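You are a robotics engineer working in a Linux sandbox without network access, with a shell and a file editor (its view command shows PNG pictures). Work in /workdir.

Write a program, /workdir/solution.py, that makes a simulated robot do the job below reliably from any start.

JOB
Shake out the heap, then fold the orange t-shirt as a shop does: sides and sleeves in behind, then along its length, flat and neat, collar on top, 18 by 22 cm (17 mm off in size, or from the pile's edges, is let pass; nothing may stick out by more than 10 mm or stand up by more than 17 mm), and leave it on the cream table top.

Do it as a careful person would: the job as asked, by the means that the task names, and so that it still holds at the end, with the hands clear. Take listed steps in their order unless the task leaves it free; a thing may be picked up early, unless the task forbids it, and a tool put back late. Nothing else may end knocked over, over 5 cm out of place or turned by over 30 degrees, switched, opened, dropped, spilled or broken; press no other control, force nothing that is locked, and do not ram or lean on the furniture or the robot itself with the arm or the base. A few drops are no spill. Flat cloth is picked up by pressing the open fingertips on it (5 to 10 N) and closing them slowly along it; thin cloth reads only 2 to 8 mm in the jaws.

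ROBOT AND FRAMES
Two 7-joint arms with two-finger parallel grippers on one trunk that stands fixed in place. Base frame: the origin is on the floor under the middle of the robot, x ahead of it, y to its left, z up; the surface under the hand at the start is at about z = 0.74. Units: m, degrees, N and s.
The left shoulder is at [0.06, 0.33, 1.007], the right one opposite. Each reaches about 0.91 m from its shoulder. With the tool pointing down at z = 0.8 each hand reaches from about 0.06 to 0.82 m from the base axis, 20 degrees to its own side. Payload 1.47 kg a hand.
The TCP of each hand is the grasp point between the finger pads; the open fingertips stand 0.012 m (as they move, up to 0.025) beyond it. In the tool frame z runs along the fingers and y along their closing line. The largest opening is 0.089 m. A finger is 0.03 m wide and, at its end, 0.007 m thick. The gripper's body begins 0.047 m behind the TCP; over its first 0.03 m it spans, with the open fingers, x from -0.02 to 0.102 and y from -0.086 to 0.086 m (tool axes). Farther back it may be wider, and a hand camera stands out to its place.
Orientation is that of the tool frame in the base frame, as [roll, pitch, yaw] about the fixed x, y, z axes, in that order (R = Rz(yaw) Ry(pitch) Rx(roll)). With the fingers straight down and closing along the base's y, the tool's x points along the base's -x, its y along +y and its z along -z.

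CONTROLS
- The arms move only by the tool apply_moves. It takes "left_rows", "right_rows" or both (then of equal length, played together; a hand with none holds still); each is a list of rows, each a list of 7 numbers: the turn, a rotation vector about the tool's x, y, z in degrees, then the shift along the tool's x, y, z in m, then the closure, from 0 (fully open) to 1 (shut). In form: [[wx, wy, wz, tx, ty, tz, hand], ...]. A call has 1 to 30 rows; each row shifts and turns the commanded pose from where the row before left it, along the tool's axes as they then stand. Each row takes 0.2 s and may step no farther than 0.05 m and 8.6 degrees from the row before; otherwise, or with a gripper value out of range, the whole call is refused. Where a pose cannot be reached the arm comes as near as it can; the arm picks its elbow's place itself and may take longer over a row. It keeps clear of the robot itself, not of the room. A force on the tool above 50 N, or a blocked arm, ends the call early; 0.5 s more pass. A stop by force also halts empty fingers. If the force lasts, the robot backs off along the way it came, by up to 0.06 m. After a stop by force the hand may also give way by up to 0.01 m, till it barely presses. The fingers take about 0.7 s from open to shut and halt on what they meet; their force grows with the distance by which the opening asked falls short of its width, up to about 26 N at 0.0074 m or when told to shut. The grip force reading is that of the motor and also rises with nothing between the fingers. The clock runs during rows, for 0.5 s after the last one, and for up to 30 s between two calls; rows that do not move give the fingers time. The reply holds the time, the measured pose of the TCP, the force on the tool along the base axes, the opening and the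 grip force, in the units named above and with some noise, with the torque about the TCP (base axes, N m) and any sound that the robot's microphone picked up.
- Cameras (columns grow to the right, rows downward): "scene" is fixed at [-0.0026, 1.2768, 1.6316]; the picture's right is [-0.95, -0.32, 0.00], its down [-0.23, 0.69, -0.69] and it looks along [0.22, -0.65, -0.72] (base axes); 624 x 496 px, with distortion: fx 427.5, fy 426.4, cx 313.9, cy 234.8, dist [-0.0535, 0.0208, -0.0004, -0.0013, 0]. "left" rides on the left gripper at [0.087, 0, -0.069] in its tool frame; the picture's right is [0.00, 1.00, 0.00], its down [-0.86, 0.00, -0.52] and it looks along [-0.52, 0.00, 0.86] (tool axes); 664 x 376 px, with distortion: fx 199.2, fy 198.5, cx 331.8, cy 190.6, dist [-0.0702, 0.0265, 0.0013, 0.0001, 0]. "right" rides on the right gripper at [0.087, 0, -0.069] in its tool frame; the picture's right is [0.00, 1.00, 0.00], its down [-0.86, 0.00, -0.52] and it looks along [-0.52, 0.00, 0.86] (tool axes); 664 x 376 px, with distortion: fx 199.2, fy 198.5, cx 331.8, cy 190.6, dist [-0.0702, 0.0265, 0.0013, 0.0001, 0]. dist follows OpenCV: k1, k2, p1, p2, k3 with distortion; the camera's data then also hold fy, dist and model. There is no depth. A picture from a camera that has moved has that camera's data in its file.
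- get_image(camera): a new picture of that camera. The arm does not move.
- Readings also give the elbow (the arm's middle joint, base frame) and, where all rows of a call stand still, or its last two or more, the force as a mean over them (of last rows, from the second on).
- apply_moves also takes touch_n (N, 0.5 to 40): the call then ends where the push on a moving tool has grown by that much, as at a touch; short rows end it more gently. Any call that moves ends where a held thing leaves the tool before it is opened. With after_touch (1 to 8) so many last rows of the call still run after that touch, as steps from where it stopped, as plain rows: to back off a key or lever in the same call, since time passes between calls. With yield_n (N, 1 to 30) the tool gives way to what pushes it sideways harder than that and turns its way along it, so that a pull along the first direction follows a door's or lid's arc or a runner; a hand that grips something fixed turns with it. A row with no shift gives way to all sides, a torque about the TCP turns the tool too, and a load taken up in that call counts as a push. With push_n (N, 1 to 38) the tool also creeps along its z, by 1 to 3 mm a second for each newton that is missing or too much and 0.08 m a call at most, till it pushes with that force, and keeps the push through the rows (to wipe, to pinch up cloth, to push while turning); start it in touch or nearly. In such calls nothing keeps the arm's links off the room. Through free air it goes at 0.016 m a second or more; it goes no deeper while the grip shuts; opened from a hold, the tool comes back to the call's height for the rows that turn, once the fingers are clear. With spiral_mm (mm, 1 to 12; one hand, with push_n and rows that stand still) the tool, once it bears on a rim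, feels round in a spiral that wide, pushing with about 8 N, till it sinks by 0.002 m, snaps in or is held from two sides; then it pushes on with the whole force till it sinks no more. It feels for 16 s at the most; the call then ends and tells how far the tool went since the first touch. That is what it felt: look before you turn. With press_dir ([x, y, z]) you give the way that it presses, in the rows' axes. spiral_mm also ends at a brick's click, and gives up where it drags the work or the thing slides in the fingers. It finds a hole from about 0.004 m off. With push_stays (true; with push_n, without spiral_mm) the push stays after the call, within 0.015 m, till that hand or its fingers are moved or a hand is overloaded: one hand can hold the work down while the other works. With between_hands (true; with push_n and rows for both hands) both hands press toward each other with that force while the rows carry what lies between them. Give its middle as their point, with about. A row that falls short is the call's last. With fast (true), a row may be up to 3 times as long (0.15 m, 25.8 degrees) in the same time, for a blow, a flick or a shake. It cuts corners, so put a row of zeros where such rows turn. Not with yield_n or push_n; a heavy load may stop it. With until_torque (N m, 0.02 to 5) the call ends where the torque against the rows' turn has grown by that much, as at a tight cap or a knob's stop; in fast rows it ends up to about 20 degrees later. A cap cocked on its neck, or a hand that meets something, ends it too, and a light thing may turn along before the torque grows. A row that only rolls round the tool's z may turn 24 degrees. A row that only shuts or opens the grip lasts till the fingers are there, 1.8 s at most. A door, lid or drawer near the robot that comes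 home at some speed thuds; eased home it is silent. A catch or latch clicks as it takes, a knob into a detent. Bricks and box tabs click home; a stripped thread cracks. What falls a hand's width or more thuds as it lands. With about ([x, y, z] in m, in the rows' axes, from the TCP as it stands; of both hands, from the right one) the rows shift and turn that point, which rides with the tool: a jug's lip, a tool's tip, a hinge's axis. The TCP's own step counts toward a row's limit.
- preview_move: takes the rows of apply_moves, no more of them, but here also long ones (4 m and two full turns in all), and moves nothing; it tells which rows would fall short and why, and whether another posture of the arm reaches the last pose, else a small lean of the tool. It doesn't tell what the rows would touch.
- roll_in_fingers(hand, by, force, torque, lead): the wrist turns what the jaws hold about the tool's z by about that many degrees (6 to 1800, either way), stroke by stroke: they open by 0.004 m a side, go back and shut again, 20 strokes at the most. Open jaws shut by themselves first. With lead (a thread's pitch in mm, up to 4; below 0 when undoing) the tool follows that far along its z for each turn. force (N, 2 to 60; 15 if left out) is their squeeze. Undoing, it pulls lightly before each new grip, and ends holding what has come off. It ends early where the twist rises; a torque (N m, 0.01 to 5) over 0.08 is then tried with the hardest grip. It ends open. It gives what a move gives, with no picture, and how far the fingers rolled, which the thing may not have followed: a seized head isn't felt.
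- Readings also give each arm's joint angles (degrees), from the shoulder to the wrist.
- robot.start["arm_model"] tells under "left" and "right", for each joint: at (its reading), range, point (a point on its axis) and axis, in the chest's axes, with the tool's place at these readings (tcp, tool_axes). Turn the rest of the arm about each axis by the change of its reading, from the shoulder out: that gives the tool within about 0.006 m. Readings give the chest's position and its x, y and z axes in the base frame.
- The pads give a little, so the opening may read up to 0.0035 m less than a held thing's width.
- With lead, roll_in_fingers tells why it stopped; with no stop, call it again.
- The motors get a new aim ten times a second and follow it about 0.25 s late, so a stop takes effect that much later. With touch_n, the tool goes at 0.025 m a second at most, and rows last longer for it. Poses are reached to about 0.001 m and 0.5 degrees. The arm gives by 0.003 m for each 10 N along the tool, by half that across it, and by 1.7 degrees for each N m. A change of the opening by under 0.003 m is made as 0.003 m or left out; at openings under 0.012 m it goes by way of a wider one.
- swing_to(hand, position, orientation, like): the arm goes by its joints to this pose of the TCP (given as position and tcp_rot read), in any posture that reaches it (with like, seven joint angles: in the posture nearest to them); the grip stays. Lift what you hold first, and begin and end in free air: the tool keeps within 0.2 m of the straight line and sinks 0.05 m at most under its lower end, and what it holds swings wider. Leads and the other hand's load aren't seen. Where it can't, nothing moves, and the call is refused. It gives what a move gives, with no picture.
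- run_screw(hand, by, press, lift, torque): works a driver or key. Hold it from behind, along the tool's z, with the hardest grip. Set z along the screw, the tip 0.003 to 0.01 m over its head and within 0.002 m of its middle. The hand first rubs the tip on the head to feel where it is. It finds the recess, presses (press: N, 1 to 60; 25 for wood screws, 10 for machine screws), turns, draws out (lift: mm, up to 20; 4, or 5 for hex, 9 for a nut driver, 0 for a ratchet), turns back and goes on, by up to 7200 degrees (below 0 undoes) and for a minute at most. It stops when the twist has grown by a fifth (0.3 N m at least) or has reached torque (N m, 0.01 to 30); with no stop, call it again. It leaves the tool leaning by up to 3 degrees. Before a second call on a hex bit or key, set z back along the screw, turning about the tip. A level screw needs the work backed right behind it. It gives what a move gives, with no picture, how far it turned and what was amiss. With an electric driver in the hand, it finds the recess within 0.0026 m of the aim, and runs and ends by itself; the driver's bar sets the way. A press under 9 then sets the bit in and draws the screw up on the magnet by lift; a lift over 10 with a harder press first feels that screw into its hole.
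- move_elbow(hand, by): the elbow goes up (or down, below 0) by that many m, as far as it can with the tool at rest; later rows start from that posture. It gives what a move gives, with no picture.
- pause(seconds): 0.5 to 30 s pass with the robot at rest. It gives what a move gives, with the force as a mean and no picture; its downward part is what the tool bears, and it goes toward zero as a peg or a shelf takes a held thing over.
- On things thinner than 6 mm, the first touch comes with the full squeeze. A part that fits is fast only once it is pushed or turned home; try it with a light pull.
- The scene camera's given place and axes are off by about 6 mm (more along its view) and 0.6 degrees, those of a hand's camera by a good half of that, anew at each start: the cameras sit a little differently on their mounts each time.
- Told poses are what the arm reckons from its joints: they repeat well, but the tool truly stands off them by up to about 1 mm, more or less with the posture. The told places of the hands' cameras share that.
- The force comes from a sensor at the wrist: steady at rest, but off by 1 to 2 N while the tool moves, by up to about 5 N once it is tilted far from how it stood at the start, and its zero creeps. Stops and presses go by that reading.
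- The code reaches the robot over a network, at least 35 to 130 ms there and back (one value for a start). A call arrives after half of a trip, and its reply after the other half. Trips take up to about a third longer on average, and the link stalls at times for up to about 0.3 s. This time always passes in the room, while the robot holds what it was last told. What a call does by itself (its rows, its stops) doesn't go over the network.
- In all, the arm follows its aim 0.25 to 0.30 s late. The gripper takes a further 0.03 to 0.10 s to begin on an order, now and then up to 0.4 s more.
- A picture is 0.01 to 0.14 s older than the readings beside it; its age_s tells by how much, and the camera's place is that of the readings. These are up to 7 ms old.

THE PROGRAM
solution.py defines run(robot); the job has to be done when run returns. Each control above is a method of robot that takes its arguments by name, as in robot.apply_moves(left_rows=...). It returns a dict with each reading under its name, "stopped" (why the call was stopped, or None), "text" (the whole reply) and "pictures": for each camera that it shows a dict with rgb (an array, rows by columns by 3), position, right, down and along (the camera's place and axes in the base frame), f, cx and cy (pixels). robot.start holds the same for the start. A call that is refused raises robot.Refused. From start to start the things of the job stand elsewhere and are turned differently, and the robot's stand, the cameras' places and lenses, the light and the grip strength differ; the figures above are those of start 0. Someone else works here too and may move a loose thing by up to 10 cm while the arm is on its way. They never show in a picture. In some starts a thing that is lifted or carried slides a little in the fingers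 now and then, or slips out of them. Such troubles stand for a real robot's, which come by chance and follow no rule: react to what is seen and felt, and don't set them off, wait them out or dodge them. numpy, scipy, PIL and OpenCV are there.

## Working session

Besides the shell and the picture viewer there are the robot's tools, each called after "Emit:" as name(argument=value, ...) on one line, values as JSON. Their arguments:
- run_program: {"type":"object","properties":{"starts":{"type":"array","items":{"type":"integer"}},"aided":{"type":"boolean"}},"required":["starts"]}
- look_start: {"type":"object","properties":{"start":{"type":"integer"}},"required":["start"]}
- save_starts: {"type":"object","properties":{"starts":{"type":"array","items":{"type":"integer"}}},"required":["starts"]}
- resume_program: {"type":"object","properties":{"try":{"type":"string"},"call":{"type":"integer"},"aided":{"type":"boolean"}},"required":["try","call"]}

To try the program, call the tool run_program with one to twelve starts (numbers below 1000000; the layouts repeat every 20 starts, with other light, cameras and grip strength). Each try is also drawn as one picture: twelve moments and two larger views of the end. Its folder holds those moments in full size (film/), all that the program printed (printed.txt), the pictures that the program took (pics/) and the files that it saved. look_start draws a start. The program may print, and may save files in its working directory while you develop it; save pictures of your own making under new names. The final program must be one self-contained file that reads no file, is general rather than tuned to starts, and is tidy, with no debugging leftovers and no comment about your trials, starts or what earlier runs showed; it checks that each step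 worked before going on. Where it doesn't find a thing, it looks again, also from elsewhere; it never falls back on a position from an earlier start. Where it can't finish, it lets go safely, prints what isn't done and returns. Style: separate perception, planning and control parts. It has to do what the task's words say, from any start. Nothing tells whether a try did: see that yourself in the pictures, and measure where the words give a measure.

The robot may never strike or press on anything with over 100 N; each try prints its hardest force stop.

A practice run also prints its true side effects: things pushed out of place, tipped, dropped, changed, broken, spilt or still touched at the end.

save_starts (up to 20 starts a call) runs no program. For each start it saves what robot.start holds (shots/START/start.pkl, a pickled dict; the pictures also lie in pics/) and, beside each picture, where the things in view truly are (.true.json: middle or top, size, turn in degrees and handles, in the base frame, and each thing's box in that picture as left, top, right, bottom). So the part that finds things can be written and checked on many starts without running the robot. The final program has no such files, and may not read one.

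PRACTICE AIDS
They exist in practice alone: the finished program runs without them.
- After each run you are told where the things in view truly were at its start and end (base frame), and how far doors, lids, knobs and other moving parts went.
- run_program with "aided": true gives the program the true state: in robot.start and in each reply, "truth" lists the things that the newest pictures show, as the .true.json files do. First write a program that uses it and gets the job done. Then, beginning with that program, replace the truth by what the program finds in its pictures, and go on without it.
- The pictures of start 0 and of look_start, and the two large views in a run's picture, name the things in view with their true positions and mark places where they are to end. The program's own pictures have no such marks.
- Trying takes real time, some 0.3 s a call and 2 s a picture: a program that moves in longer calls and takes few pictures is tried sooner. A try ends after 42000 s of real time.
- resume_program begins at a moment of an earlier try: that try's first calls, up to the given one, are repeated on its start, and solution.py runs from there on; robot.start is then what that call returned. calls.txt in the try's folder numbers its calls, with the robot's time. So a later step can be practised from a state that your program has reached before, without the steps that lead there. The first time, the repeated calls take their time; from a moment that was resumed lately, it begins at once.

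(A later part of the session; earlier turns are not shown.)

View /workdir/tmp/a.png

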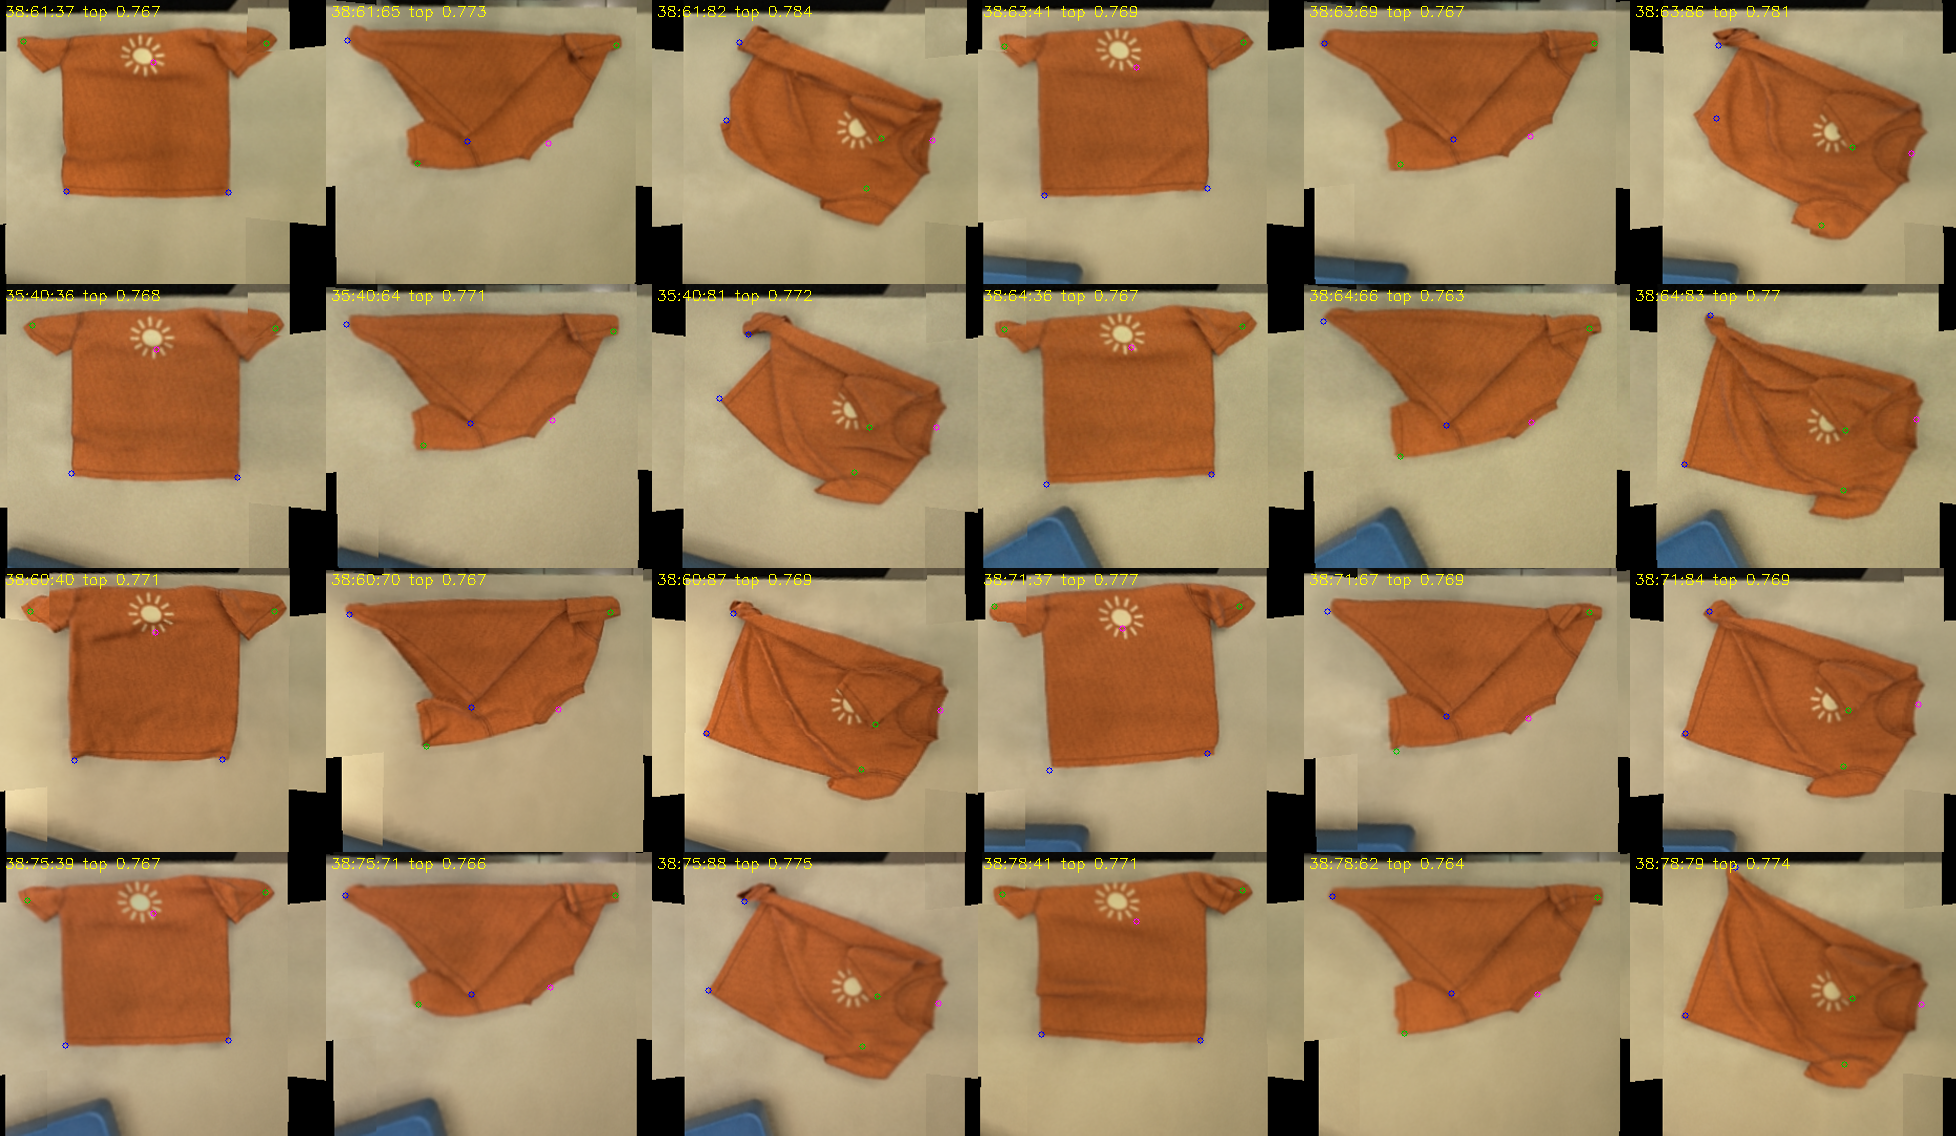

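```bash
cd /workdir; ls; wc -l src/*.py dev/*.py; cat src/5_job.py; cat dev/main.py
```

```text
__pycache__
dev
pics
runs
shots
solution.py
src
start0
tmp
tools
   135 src/1_geometry.py
   235 src/2_perception.py
   334 src/3_planning.py
   401 src/4_control.py
   138 src/5_job.py
   133 dev/act.py
   115 dev/act_v1.py
   187 dev/base.py
   189 dev/base_v1.py
    30 dev/exp10.py
    21 dev/exp11.py
    37 dev/exp12.py
    58 dev/exp2.py
    35 dev/exp3.py
    97 dev/exp4.py
    26 dev/exp5.py
    29 dev/exp6.py
    39 dev/exp7.py
    36 dev/exp8.py
    15 dev/exp9.py
    68 dev/fit.py
    91 dev/lib0.py
    13 dev/main.py
    30 dev/replay.py
    75 dev/see.py
    75 dev/see_v1.py
    59 dev/spy.py
  2701 total
# ---------------------------------------------------------------------------------------------
# The job
# ---------------------------------------------------------------------------------------------

TIME_ALLOWED, TIME_TO_REDO = 900, 240
LOOKOUTS = [(0.44, 0.28), (0.50, 0.65), (0.50, 0.0)]


class Job:
    """Looks at the shirt, takes the step that its state calls for, and looks again."""

    def __init__(self, arms):
        self.arms = arms
        overview = View([arms.picture("scene")])
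        self.centre = overview.centre if overview.found else LOOKOUTS[0]
        self.angle, self.folds = None, ()
        self.shakes = self.lays = self.creases = self.relays = self.misses = 0

    def expect(self, frame, *folds):
        """Notes the frame in which a step should leave the shirt, and how many folds it may have then."""
        self.centre = frame.place([SHAPES[folds[0]][:, 0].max() / 2, 0]) if frame else LOOKOUTS[0]
        self.angle, self.folds = frame and frame.angle, folds

    def find(self):
        folds = max(self.folds, default=0)
        view = View(survey(self.arms, self.centre, (0.5, 0.48, 0.43, 0.32)[folds]), (0.003, 0.004, 0.005, 0.018)[folds])
        for lookout in LOOKOUTS:
            if view.whole:
                break
            view = View(survey(self.arms, view.centre if view.found else lookout, 0.54))
        if not view.found:
            raise Mishap("the shirt is not in sight")
        self.centre = view.centre
        return view

    def lay(self, view, plan):
        NOTE("side lay", plan.kind, plan.goal, plan.laying.drag)
        self.expect(plan.goal, plan.folds)
        lay_by_side(self.arms, view, plan)
        self.shakes, self.lays, self.creases = 0, self.lays + (plan.folds == 0), self.creases + plan.folds

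    def fold_on(self, view):
        """Makes the next fold if the shirt lies ready for it, or lays it anew by its first crease.
        Returns whether it did either."""
        slack = min(1 + 0.12 * max(self.creases - 1, 0), 1.6) + 0.3 * (self.folds == (2,))
        frames = {folds: fit_shape(view, SHAPES[folds], self.angle)[0] for folds in self.folds if folds in (1, 2)}
        if view.shows_print or not frames:
            return False
        for folds, frame in frames.items():
            NOTE("fold?", folds, frame, slack, lies_as(view, frame, folds, slack), MISSES(view, frame, folds))
            if not lies_as(view, frame, folds, slack):
                continue
            if folds == 2:
                self.folds, self.relays = (2,), 0
                if can_fold_length(frame):
                    self.expect(frame, 3, 2)
                    self.expect(fold_length(self.arms, view, frame), 3)
                else:
                    slide(self.arms, frame, LENGTH_FOLD_PLACE, at=0.075, thickness=0.006)
                    self.expect(LENGTH_FOLD_PLACE, 2)
                return True
            plan = plan_side_fold(view, frame)
            if plan:
                self.expect(frame, 2, 1)
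                fold_side(self.arms, view, plan)
                return True
        plan = self.relays < P["relays"] and plan_lay_by_crease(view, frames[self.folds[0]], folded=True)
        if plan:
            self.lay(view, plan)
        self.relays = self.relays + 1 if plan else 0
        return bool(plan)

    def lay_out(self, view):
        """Brings the shirt a step nearer to lying open, or from there to its first fold."""
        frames = [fit_shape(view, PATTERN, angle)[0] for angle in dict.fromkeys([self.angle, None]) if view.area > 0.055]
        for frame in frames if self.lays < 7 and self.misses < 3 else ():
            plan = plan_side_lay(view, frame)
            if plan:
                return self.lay(view, plan)
            diagonal = plan_diagonal(view, frame)
            if diagonal:
                NOTE("diagonal", frame)
                self.expect(None)
                pinch(self.arms, diagonal, view)
                spread(self.arms)
                self.lays += 1
                return
        NOTE("shake out", frames, view.area, self.misses)
        shunned, bite = self.arms.held_at.values(), 0.028
        if 3 in self.folds:
            # At the collar's end of the pile, a small bite takes the hem alone.
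            shunned, bite = [Frame(view.centre, self.angle).place([0.1, -0.03])], 0.02
        self.angle, self.folds = None, ()
        shake_out(self.arms, view, plan_first_grip(view, frames[-1] if frames else None, shunned, self.misses + self.shakes, bite))
        self.expect(None)
        self.shakes, self.lays = self.shakes + 1, 0

    def work(self):
        """Works until the shirt is folded or the time is up. Returns what is still amiss, if anything."""
        amiss, doubted = "the shirt has not been found", False
        while self.arms.elapsed < TIME_ALLOWED and self.misses < 10:
            try:
                view = self.find()
                view.confirmed, doubted = doubted, False
                amiss = flaw_of_pile(view) if 3 in self.folds else "the shirt is not folded"
                if 3 in self.folds: amiss = STEREO(self.arms, view, amiss)
                NOTE("state", self.folds, round(view.area, 4), view.shows_print, amiss)
                if not amiss and lies_at_edge(view):
                    NOTE("draw in")
                    amiss = "the folded shirt lies at the table's edge"
                    park(self.arms, "left")
                    slide(self.arms, Frame(view.centre, self.angle), Frame(PILE_PLACE, self.angle), at=0, thickness=0.013)
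                    self.centre = PILE_PLACE
                elif not amiss or (self.folds == (3,) and self.arms.elapsed > TIME_ALLOWED - TIME_TO_REDO):
                    break
                elif not self.fold_on(view):
                    self.lay_out(view)
                self.misses = 0
            except Moved:
                NOTE("moved")
                doubted = True
            except Mishap as mishap:
                print(f"Trying again: {mishap}.")
                NOTE("mishap", mishap)
                self.misses += 1
                let_go(self.arms)
        return amiss


def run(robot):
    arms = Arms(robot)
    try:
        amiss = Job(arms).work()
        for hand in HANDS:
            park(arms, hand)
    except Mishap as mishap:
        amiss = f"the arms could not be cleared, as {mishap}"
    print(f"Not done: {amiss}." if amiss else "The shirt is folded and lies on the table.")


job_run = run
def run(robot):
    k = start_number()
    P.update(VARIANTS.get(k, {}))
    spy = Spy(robot, LIMIT); spy.say('variant', P)
    try: job_run(spy)
    except TimeoutError: spy.say('timeout')
    else: spy.get_image(camera='scene')
LIMIT = 135*60
VARIANTS = {k: dict(redo=1) for k in (61, 63, 66, 69)}
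VARIANTS.update({k: dict(margin=0.05) for k in (60, 62, 64, 65, 71, 78, 2)})
```

```bash
cd /workdir; cat src/1_geometry.py; cat dev/spy.py
```

```text
"""Shakes out a heaped t-shirt, lays it flat on its face and folds it as a shop does.

The parts, in order: geometry, perception, planning, control, and the job that joins them.
Lengths are in metres, angles in degrees, heights above the table top.
"""
from contextlib import suppress
from dataclasses import dataclass, replace

import cv2
import numpy as np
from scipy import ndimage, optimize
from scipy.spatial.transform import Rotation

# ---------------------------------------------------------------------------------------------
# Geometry
# ---------------------------------------------------------------------------------------------

HANDS = ("left", "right")
BASE = {"left": np.array([0.06, 0.33, 1.007]), "right": np.array([0.06, -0.33, 1.007])}
TABLE_Z = 0.74
OPEN = 0.089
FINGERTIP = 0.0243

# Points on the flat shirt's outline, as (along from the hem, across from the middle line).
HEM, ARMPIT, CUFF, SLEEVE, SHOULDER, NECK, NAPE = HALF = np.array(
    [(0.0, 0.160), (0.262, 0.160), (0.246, 0.205), (0.328, 0.249), (0.394, 0.136), (0.433, 0.053), (0.421, 0.028)])
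PRINT = np.array([0.283, 0.0])
PILE_LENGTH, PILE_WIDTH = 0.22, 0.18
FOLDED_HALF = np.array([(0.0, PILE_WIDTH / 2), (0.415, PILE_WIDTH / 2), NECK, NAPE])

# The outline after no, one, two and three folds.
SHAPES = [np.vstack([far * [1, -1], near[::-1]]) for far, near in
          ((HALF, HALF), (HALF, FOLDED_HALF), (FOLDED_HALF, FOLDED_HALF))]
SHAPES.append(np.array([(0, -1), (1, -1), (1, 1), (0, 1)]) * [PILE_LENGTH, PILE_WIDTH / 2])
PATTERN = SHAPES[0]


class Mishap(Exception):
    """A step did not go as planned."""


def unit(degrees):
    return np.array([np.cos(np.radians(degrees)), np.sin(np.radians(degrees))])


def heading(v):
    return float(np.degrees(np.arctan2(v[1], v[0])))


def length(v):
    return float(np.linalg.norm(v))


def direction(v):
    return np.asarray(v, float) / max(length(v), 1e-9)


def nearest_turn(angle, to, period=360):
    """The angle, changed by whole periods so that it comes nearest to another."""
    return to + (angle - to + period / 2) % period - period / 2


def resampled(points, spacing, closed=True):
    points = np.vstack([points, points[:1]]) if closed else np.asarray(points)
    run = np.r_[0, np.cumsum(np.linalg.norm(np.diff(points, axis=0), axis=1))]
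    marks = np.linspace(0, run[-1], max(int(run[-1] / spacing), 8), endpoint=not closed)
    return np.column_stack([np.interp(marks, run, points[:, k]) for k in (0, 1)])


@dataclass(frozen=True)
class Frame:
    """Where the shirt lies: the middle of its hem, and the heading from there to the collar."""
    origin: np.ndarray
    angle: float

    @property
    def axes(self):
        return np.array([unit(self.angle), unit(self.angle + 90)])

    def place(self, points):
        return self.origin + np.asarray(points) @ self.axes

    def local(self, points):
        return (np.asarray(points) - self.origin) @ self.axes.T


@dataclass(frozen=True)
class Pose:
    """A hand's aim: the place and height of its shut fingertips, the heading of its camera's side, the way
    in which the fingers point off the vertical (a level vector as long as the angle), and its opening."""
    xy: np.ndarray
    z: float
    facing: float
    lean: np.ndarray
    width: float

    @property
    def rotation(self):
        tilt = Rotation.from_rotvec([self.lean[1], -self.lean[0], 0], degrees=True)
        return tilt * Rotation.from_euler("xz", [180, self.facing], degrees=True)

    @property
    def position(self):
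        return np.array([*self.xy, TABLE_Z + self.z]) - self.rotation.apply([0, 0, FINGERTIP])

    def toward(self, other, t):
        return Pose(*(np.add(np.multiply(a, 1 - t), np.multiply(b, t))
                      for a, b in zip(vars(self).values(), vars(other).values())))


def fingertip_rise(width):
    """How much higher the fingertips stand at this opening than when shut."""
    return FINGERTIP + 0.030 - np.sqrt(0.055 ** 2 - (width / 2 - 0.009) ** 2)


def bearing(hand, xy):
    return heading(np.asarray(xy) - BASE[hand][:2])


def radius(hand, xy):
    return length(np.asarray(xy) - BASE[hand][:2])


def in_reach(hand, pose):
    along = pose.rotation.apply([0, 0, 1])
    wrist = pose.position - 0.247 * along - BASE[hand]
    return np.hypot(wrist @ along, length(np.cross(wrist, along)) - 0.076) < 0.628


def leaned_to_reach(hand, pose):
    outward = unit(bearing(hand, pose.xy))
    leaned = (replace(pose, lean=pose.lean + extra * outward) for extra in np.arange(0, 90, 1.5))
    return next((trial for trial in leaned if in_reach(hand, trial)), pose)




import os, sys, time, pickle, json
P = dict(short=0.008, smooth=0.012, slant=5, tug=1, strip=0.179, gape=(0.05, 0.05), tilt=(0, 4), rbite=0.04, redo=0, margin=0.012, pace=((0.035, 0.65), (0.09, 0.6), (0.15, 0)), trails=[-100, -85, -88], sho_drag=0.07, drag=0.10, shake=0, taut=0.012, out=0.006, floor=0.012, slv=0.046, sh=0.022, exc=0.04, bite=0.035, relays=1,
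         arc1=[(0, 0.02), (0.03, 0.04), (0.15, 0.06), (0.5, 0.08), (0.7, 0.092), (0.85, 0.092)], arc2=[(0.97, 0.06), (1, 0.018)])
def MISSES(view, frame, folds):
    lines = dict(hem=HEM_LINE*[1, 0.8], collar=COLLAR_LINE)
    for side, is_open in ((1, folds < 1), (-1, folds < 2)):
        for k, l in (dict(seam=SEAM_LINE, slv=SLEEVE_LINE, sh=SHOULDER_LINE) if is_open else dict(fold=np.array([(0.02, 0.09), (0.39, 0.09)]))).items():
            lines[k+'+-'[side < 0]] = l*[1, side]
    return ' '.join(f'{k}{1000*view.miss(frame, l):.0f}' for k, l in lines.items())+f' exc{1000*view.excess(frame, SHAPES[folds]):.0f}'
def STEREO(arms, view, amiss):
    for shift in (-0.05, 0.05):
        look(arms, 'left', view.centre + [shift, 0], arms.aim['left'].facing, 0.32)
    NOTE('verdict', amiss)
    if P['redo'] and not amiss: P['redo'] = 0; return 'forced redo'
    return amiss
def PEEK(arms, motion):
    motion.all(HANDS, by=(0, 0, 0.03)).run()
    for hand in HANDS: arms.picture(hand)
    return arms.motion().all(HANDS, by=(0, 0, -0.03))
LOG = None; COUNT = {}
def NOTE(*a):
    if LOG: print('##', *a, file=LOG)
    COUNT[a[0]] = COUNT.get(a[0], 0)+1
    if COUNT.get('mishap', 0) > 5 or COUNT.get('shake out', 0) > 6 or COUNT.get('side lay', 0) > 9: raise TimeoutError
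class Spy:
    """Development only: logs calls, truth and pictures."""
    def __init__(s, robot, limit=1e9, scene=False):
        global LOG
        s.robot, s.start, s.Refused, s.t0, s.limit, s.scene = robot, robot.start, robot.Refused, time.time(), limit, scene
        LOG = s.log = open('log.txt', 'w', buffering=1); s.clock = robot.start['clock']; s.n = 0; s.truth = None; s.last = robot.start
        s.keep(robot.start)
    def keep(s, r):
        for t in r.get('truth') or []:
            if 'shirt' in t['name']: s.truth = t
    def say(s, *a): print(*a, file=s.log)
    def __getattr__(s, name):
        def call(**kw):
            if time.time()-s.t0 > s.limit: raise TimeoutError
            t = time.time(); r = getattr(s.robot, name)(**kw); s.n += 1; s.keep(r)
            if name == 'get_image':
                p = dict(r['pictures'][kw['camera']])
                if kw['camera'] in HANDS: p['opening'] = s.last[kw['camera']+'_width']
                pickle.dump((p, s.truth if r.get('truth') else None), open(f"p{s.n:03d}_{kw['camera']}.pkl", 'wb'))
                s.say(f"{s.n} pic {kw['camera']}", *([s.truth['own_corners'], s.truth['neck'], s.truth['top_z'], s.truth['lies_open']] if r.get('truth') and s.truth else []))
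            elif 'clock' in r:
                hs = [h for h in HANDS if h+'_rows' in kw or kw.get('hand') == h]
                s.say(f"{s.n} {name[:5]} {len(kw.get(hs[0]+'_rows', [])) if hs else ''}r {time.time()-t:.0f}/{r['clock']-s.clock:.1f} t{r['clock']}",
                      *[f"{h[0]}{np.round(r[h+'_position'],3).tolist()} F{r[h+'_force'][2]} w{r[h+'_width']*1000:.1f} q{np.round(r[h+'_joint angles']).astype(int).tolist()} e{np.round(r[h+'_elbow'],2).tolist()}".replace(', ', ',') for h in hs], (r['stopped'] or '')[:90],
                      *[l[:300] for l in r['text'].split('\n') if not l.startswith(('left_', 'right_', 'left joints', 'right joints', 'clock', 'chest', 'truth', 'pictures', 'stopped'))])
                s.clock = r['clock']; s.last = r
                if s.scene and any(r[h+'_width'] < 0.015 and r[h+'_position'][2] > 0.9 for h in hs): s.get_image(camera='scene')
            return r
        return call
def start_number():
    return int(os.getcwd().split('start')[-1].split('_')[0])
def run_number():
    return int(os.getcwd().split('/')[-1][:3])
```

```bash
cd /workdir; cat src/2_perception.py
```

```text
# ---------------------------------------------------------------------------------------------
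# Perception
# ---------------------------------------------------------------------------------------------

CELL = 0.002
CORNER = np.array([0.14, -0.3])
CELLS = (420, 720)
GRID = CORNER + CELL * np.moveaxis(np.indices(CELLS), 0, -1)


def sample(field, xy):
    return ndimage.map_coordinates(field, np.moveaxis((np.asarray(xy) - CORNER) / CELL, -1, 0),
                                   order=1, mode="nearest")


def project(picture, xy, height):
    """Pixel columns and rows of points at a height over the table; -1 for those far outside the view."""
    axes = np.array([picture[k] for k in ("right", "down", "along")], np.float32)
    points = np.dstack([xy, np.full(xy.shape[:2], TABLE_Z + height)]) - picture["position"]
    x, y, depth = np.moveaxis(points.astype(np.float32) @ axes.T, -1, 0)
    x, y = (np.clip(c / np.maximum(depth, 1e-3), -3, 3) for c in (x, y))
    k1, k2, p1, p2, k3 = picture.get("dist", np.zeros(5))
    r2 = x * x + y * y
    radial = 1 + r2 * (k1 + r2 * (k2 + r2 * k3))
    u = picture["cx"] + picture["f"] * (x * radial + 2 * p1 * x * y + p2 * (r2 + 2 * x * x))
    v = picture["cy"] + picture.get("fy", picture["f"]) * (y * radial + p1 * (r2 + 2 * y * y) + 2 * p2 * x * y)
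    ahead = (depth > 0.02) & (r2 < 6)
    return np.where(ahead, u, -1).astype(np.float32), np.where(ahead, v, -1).astype(np.float32)


def from_above(picture, height):
    """The picture laid onto the grid, and which cells its camera sees past the fingers."""
    rgb = np.asarray(picture["rgb"], np.float32)
    u, v = project(picture, GRID, height)
    seen = (u > 1) & (v > 1) & (u < rgb.shape[1] - 2) & (v < rgb.shape[0] - 2)
    if "opening" in picture:
        side, low = np.abs(u - picture["cx"]) / picture["f"], (v - picture["cy"]) / picture["f"]
        between, beside = 4.2 * picture["opening"] - 0.09, 5.3 * picture["opening"] + 0.25
        seen &= (low < 0.08) | ((side < between) & (low < 0.55)) | ((side > beside) & (low < 0.36))
    return cv2.remap(rgb, u, v, cv2.INTER_LINEAR), seen


def main_patch(mask):
    """The mask's largest patch, with its slits and holes filled."""
    labels, count = ndimage.label(mask)
    patch = labels == 1 + np.argmax(np.bincount(labels.ravel())[1:]) if count else mask
    return ndimage.binary_fill_holes(ndimage.binary_closing(patch, iterations=2))


def signed_distance(mask):
    """Distance from the mask's outline, below zero inside."""
    if not mask.any():
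        return np.ones(CELLS)
    return CELL * np.where(mask, 0.5 - ndimage.distance_transform_edt(mask),
                           ndimage.distance_transform_edt(~mask) - 0.5)


class View:
    """What some pictures show of the table, as maps on the grid."""

    def __init__(self, pictures, height=0.003):
        shares, votes, self.pale = np.zeros((3, *CELLS)), np.zeros(CELLS), np.zeros(CELLS)
        for picture in pictures:
            rgb, seen = from_above(picture, height)
            red, green, blue = np.moveaxis(rgb, -1, 0)
            light = np.percentile(red[seen], 75) if seen.any() else 1.0
            glaring = (red > 245) & (blue < 0.54 * red)
            orange = (red - green > 0.17 * (red + green + 10)) & (red > 0.3 * light) | glaring
            off_table = (red < 0.45 * light) | (blue > red + 5)
            weight = np.minimum(ndimage.distance_transform_edt(seen), 10)
            for share, kind in zip(shares, (orange, off_table, blue > 1.25 * red + 10)):
                share += weight * ndimage.gaussian_filter(1.0 * kind, 1.5)
            votes += weight
            within = ndimage.binary_erosion(main_patch(orange & seen), iterations=3)
            self.pale += (within & seen & ~orange & (red > 0.7 * light)) / len(pictures)
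        self.orange, off_table, tub = (ndimage.binary_opening(share > votes / 2) for share in shares)
        self.pictures, self.seen, self.confirmed = pictures, votes > 0, False
        self.cloth = main_patch(self.orange)
        self.area = self.cloth.sum() * CELL ** 2
        self.distance = signed_distance(self.cloth)
        self.to_tub = signed_distance(tub)
        self.to_border = signed_distance(off_table & (self.distance > 0.006))

    @property
    def found(self):
        return self.area > 0.008

    @property
    def whole(self):
        return self.found and self.seen[ndimage.binary_dilation(self.cloth, iterations=2)].all()

    @property
    def centre(self):
        return GRID[self.cloth].mean(0)

    @property
    def outline(self):
        contours = cv2.findContours(self.cloth.astype(np.uint8), cv2.RETR_EXTERNAL, cv2.CHAIN_APPROX_NONE)[0]
        return CORNER + CELL * max(contours, key=len)[:, 0, ::-1]

    @property
    def shows_print(self):
        """Whether the pale print on the shirt's front is in sight."""
        return self.pale.sum() * CELL ** 2 > 0.00012

    def tips(self, reach=0.05):
        """Points where the outline sticks out, the most slender first, each with the way into the cloth."""
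        rim, cells = self.outline, GRID[self.cloth][::3]
        near = np.linalg.norm(rim[:, None] - cells, axis=2) < reach
        cover = ndimage.gaussian_filter1d(near.sum(1) * 3 * CELL ** 2 / (np.pi * reach ** 2), 2, mode="wrap")
        peaks = np.flatnonzero((cover == ndimage.minimum_filter1d(cover, 25, mode="wrap")) & (cover < 0.47))
        return [(rim[k], direction(cells[near[k]].mean(0) - rim[k])) for k in peaks[np.argsort(cover[peaks])]]

    def corner(self, near, outward, reach=0.04):
        """The point of the cloth around a place that lies farthest in a direction."""
        rim = self.outline
        gaps = np.linalg.norm(rim - near, axis=1)
        rim = rim[gaps <= max(reach, gaps.min())]
        return rim[np.argmax(rim @ outward)]

    def edge(self, near, outward, reach=0.04):
        """Where a line through a place leaves the cloth."""
        line = near + np.outer(np.arange(-reach, reach, 0.0005), outward)
        inside = np.flatnonzero(sample(self.distance, line) < 0)
        return line[inside[-1]] if len(inside) else np.asarray(near)

    def offset(self, frame, line, outward):
        """How far the cloth's edge lies out beyond a line on the shirt, where that edge is in sight."""
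        way, places = np.array(outward) @ frame.axes, frame.place(resampled(line, 0.01, closed=False))
        edges = np.array([self.edge(place, way) for place in places])
        seen = sample(1.0 * self.seen, edges + 0.006 * way) > 0.99
        return float(np.median((edges - places)[seen] @ way)) if seen.sum() > 2 else 0.0

    def miss(self, frame, points):
        """How far a line through these points of the shirt keeps from the cloth's outline, at the worst."""
        return float(np.abs(sample(self.distance, frame.place(resampled(points, 0.005, closed=False)))).max())

    def excess(self, frame, shape):
        """How far the cloth's outline keeps from a shape's, at the worst."""
        model = frame.place(resampled(shape, 0.003))
        return float(np.linalg.norm(self.outline[::2, None] - model, axis=2).min(1).max())

    def agrees_with(self, other, around, reach=0.04):
        """Whether both views show the cloth alike around a place."""
        disc = (np.linalg.norm(GRID - around, axis=2) < reach) & self.seen & other.seen
        return (self.orange != other.orange)[disc].sum() * CELL ** 2 < 0.2 * np.pi * reach ** 2


def refit(view, points, frame):
    """The frame near a given one that puts these points of the shirt on the cloth's outline."""
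    fit = optimize.least_squares(lambda p: sample(view.distance, Frame(p[:2], np.degrees(p[2])).place(points)),
                                 [*frame.origin, np.radians(frame.angle)], loss="arctan", f_scale=0.008, max_nfev=30).x
    return Frame(fit[:2], float(np.degrees(fit[2])))


def fit_shape(view, shape, near_angle=None):
    """The frame in which the most of a shape's outline runs along the cloth's, and the share that does."""
    points = resampled(shape, 0.01)
    model, rim = points @ [1, 1j], resampled(view.outline, 0.01) @ [1, 1j]

    def chord(z, span):
        return np.exp(1j * np.angle(np.roll(z, -span) - np.roll(z, span)))

    def misses(turn, shift, offset=0):
        z = np.multiply.outer(turn, model + offset) + np.asarray(shift)[..., None]
        return sample(view.distance, np.stack([z.real, z.imag], -1))

    def share(turn, shift, slack):
        miss = misses(turn, shift)
        cloth_inside = np.clip((miss - misses(turn, shift, 0.008j * chord(model, 1))) / 0.008, 0, 1)
        return (cloth_inside * np.exp(-(miss / slack) ** 2) - 0.5 * np.clip(-miss / 0.03 - 0.3, 0, 1)).mean(-1)

    turns = chord(rim, 4)[:, None] / chord(model, 4)[::3]
    turns, shifts = turns.ravel(), (rim[:, None] - turns * model[::3]).ravel()
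    shares = share(turns, shifts, 0.012)
    if near_angle is not None:
        shares[np.cos(np.angle(turns) - np.radians(near_angle)) < 0.8] = -1
    frames = [refit(view, points, Frame(np.array([shifts[k].real, shifts[k].imag]), np.angle(turns[k], deg=True)))
              for k in np.argsort(-shares)[:20]]
    shares = [share(unit(f.angle) @ [1, 1j], f.origin @ [1, 1j], 0.008) for f in frames]
    return frames[int(np.argmax(shares))], float(max(shares))


def fit_part(view, line, frame):
    """The frame near a given one that fits one part of the outline best, and by how much that part misses."""
    points = resampled(line, 0.008, closed=False)
    middle = points.mean(0)

    def moved(along, across, turn):
        turned = Frame(frame.place(middle + [along, across]), frame.angle + turn)
        return Frame(turned.place(-middle), turned.angle)

    def mean_miss(trial):
        return np.abs(sample(view.distance, trial.place(points))).mean()

    trials = sorted((moved(*step) for step in np.mgrid[-0.06:0.061:0.015, -0.03:0.031:0.015, -12:13:6].reshape(3, -1).T),
                    key=mean_miss)
    best = min((refit(view, points, trial) for trial in (frame, *trials[:4])), key=mean_miss)
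    return best, view.miss(best, line)


def fit_neck(view, frame):
    """The frame that fits the collar's far point, between the neckline and the shoulder, and by how much
    it misses. The neckline may lie gathered."""
    point, rim, fits = NECK * [1, -1], view.outline, []
    gaps = np.linalg.norm(rim - frame.place(point), axis=1)
    rim = rim[gaps <= max(0.09, gaps.min())]
    for gathered in (0, 0.015, 0.03):
        line = np.array([NECK - [0, gathered], NAPE - [0, gathered], NAPE * [1, -1], point,
                         (0.3 * NECK + 0.7 * SHOULDER) * [1, -1]])
        for angle in frame.angle + np.arange(-21, 22, 3):
            around = Frame(np.zeros(2), angle)
            misses = sample(view.distance, rim[:, None] + around.place(resampled(line, 0.005, closed=False) - point))
            best = np.argmin((misses ** 2).mean(1))
            fits.append(((misses[best] ** 2).mean(), Frame(rim[best] - around.place(point), angle), np.abs(misses[best]).max()))
    return min(fits, key=lambda fit: fit[0])[1:]


def measure_pile(view):
    """The folded shirt's width and length, how far anything sticks out beyond its four edges,
    and, by the place of the print, how far the collar lies short of its edge."""
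    rim = view.outline
    chords = (np.roll(rim, 15, axis=0) - rim) @ [1, 1j]
    frame = Frame(view.centre, np.angle((chords ** 4).sum(), deg=True) / 4)
    reaches = []
    for outward in (*frame.axes, *-frame.axes):
        places = frame.origin + np.outer(np.linspace(-0.07, 0.07, 15), [-outward[1], outward[0]])
        edge = [(view.edge(place, outward, 0.25) - place) @ outward for place in places]
        reaches.append((((rim - frame.origin) @ outward).max(), np.median(edge)))
    farthest, usual = np.transpose(reaches)
    middle = frame.local(np.tensordot(view.pale, GRID, 2) / view.pale.sum())
    short = (farthest - np.r_[middle, -middle]).max() - (NECK[0] - PRINT[0])
    return *sorted(farthest[:2] + farthest[2:]), (farthest - usual).max(), short
```

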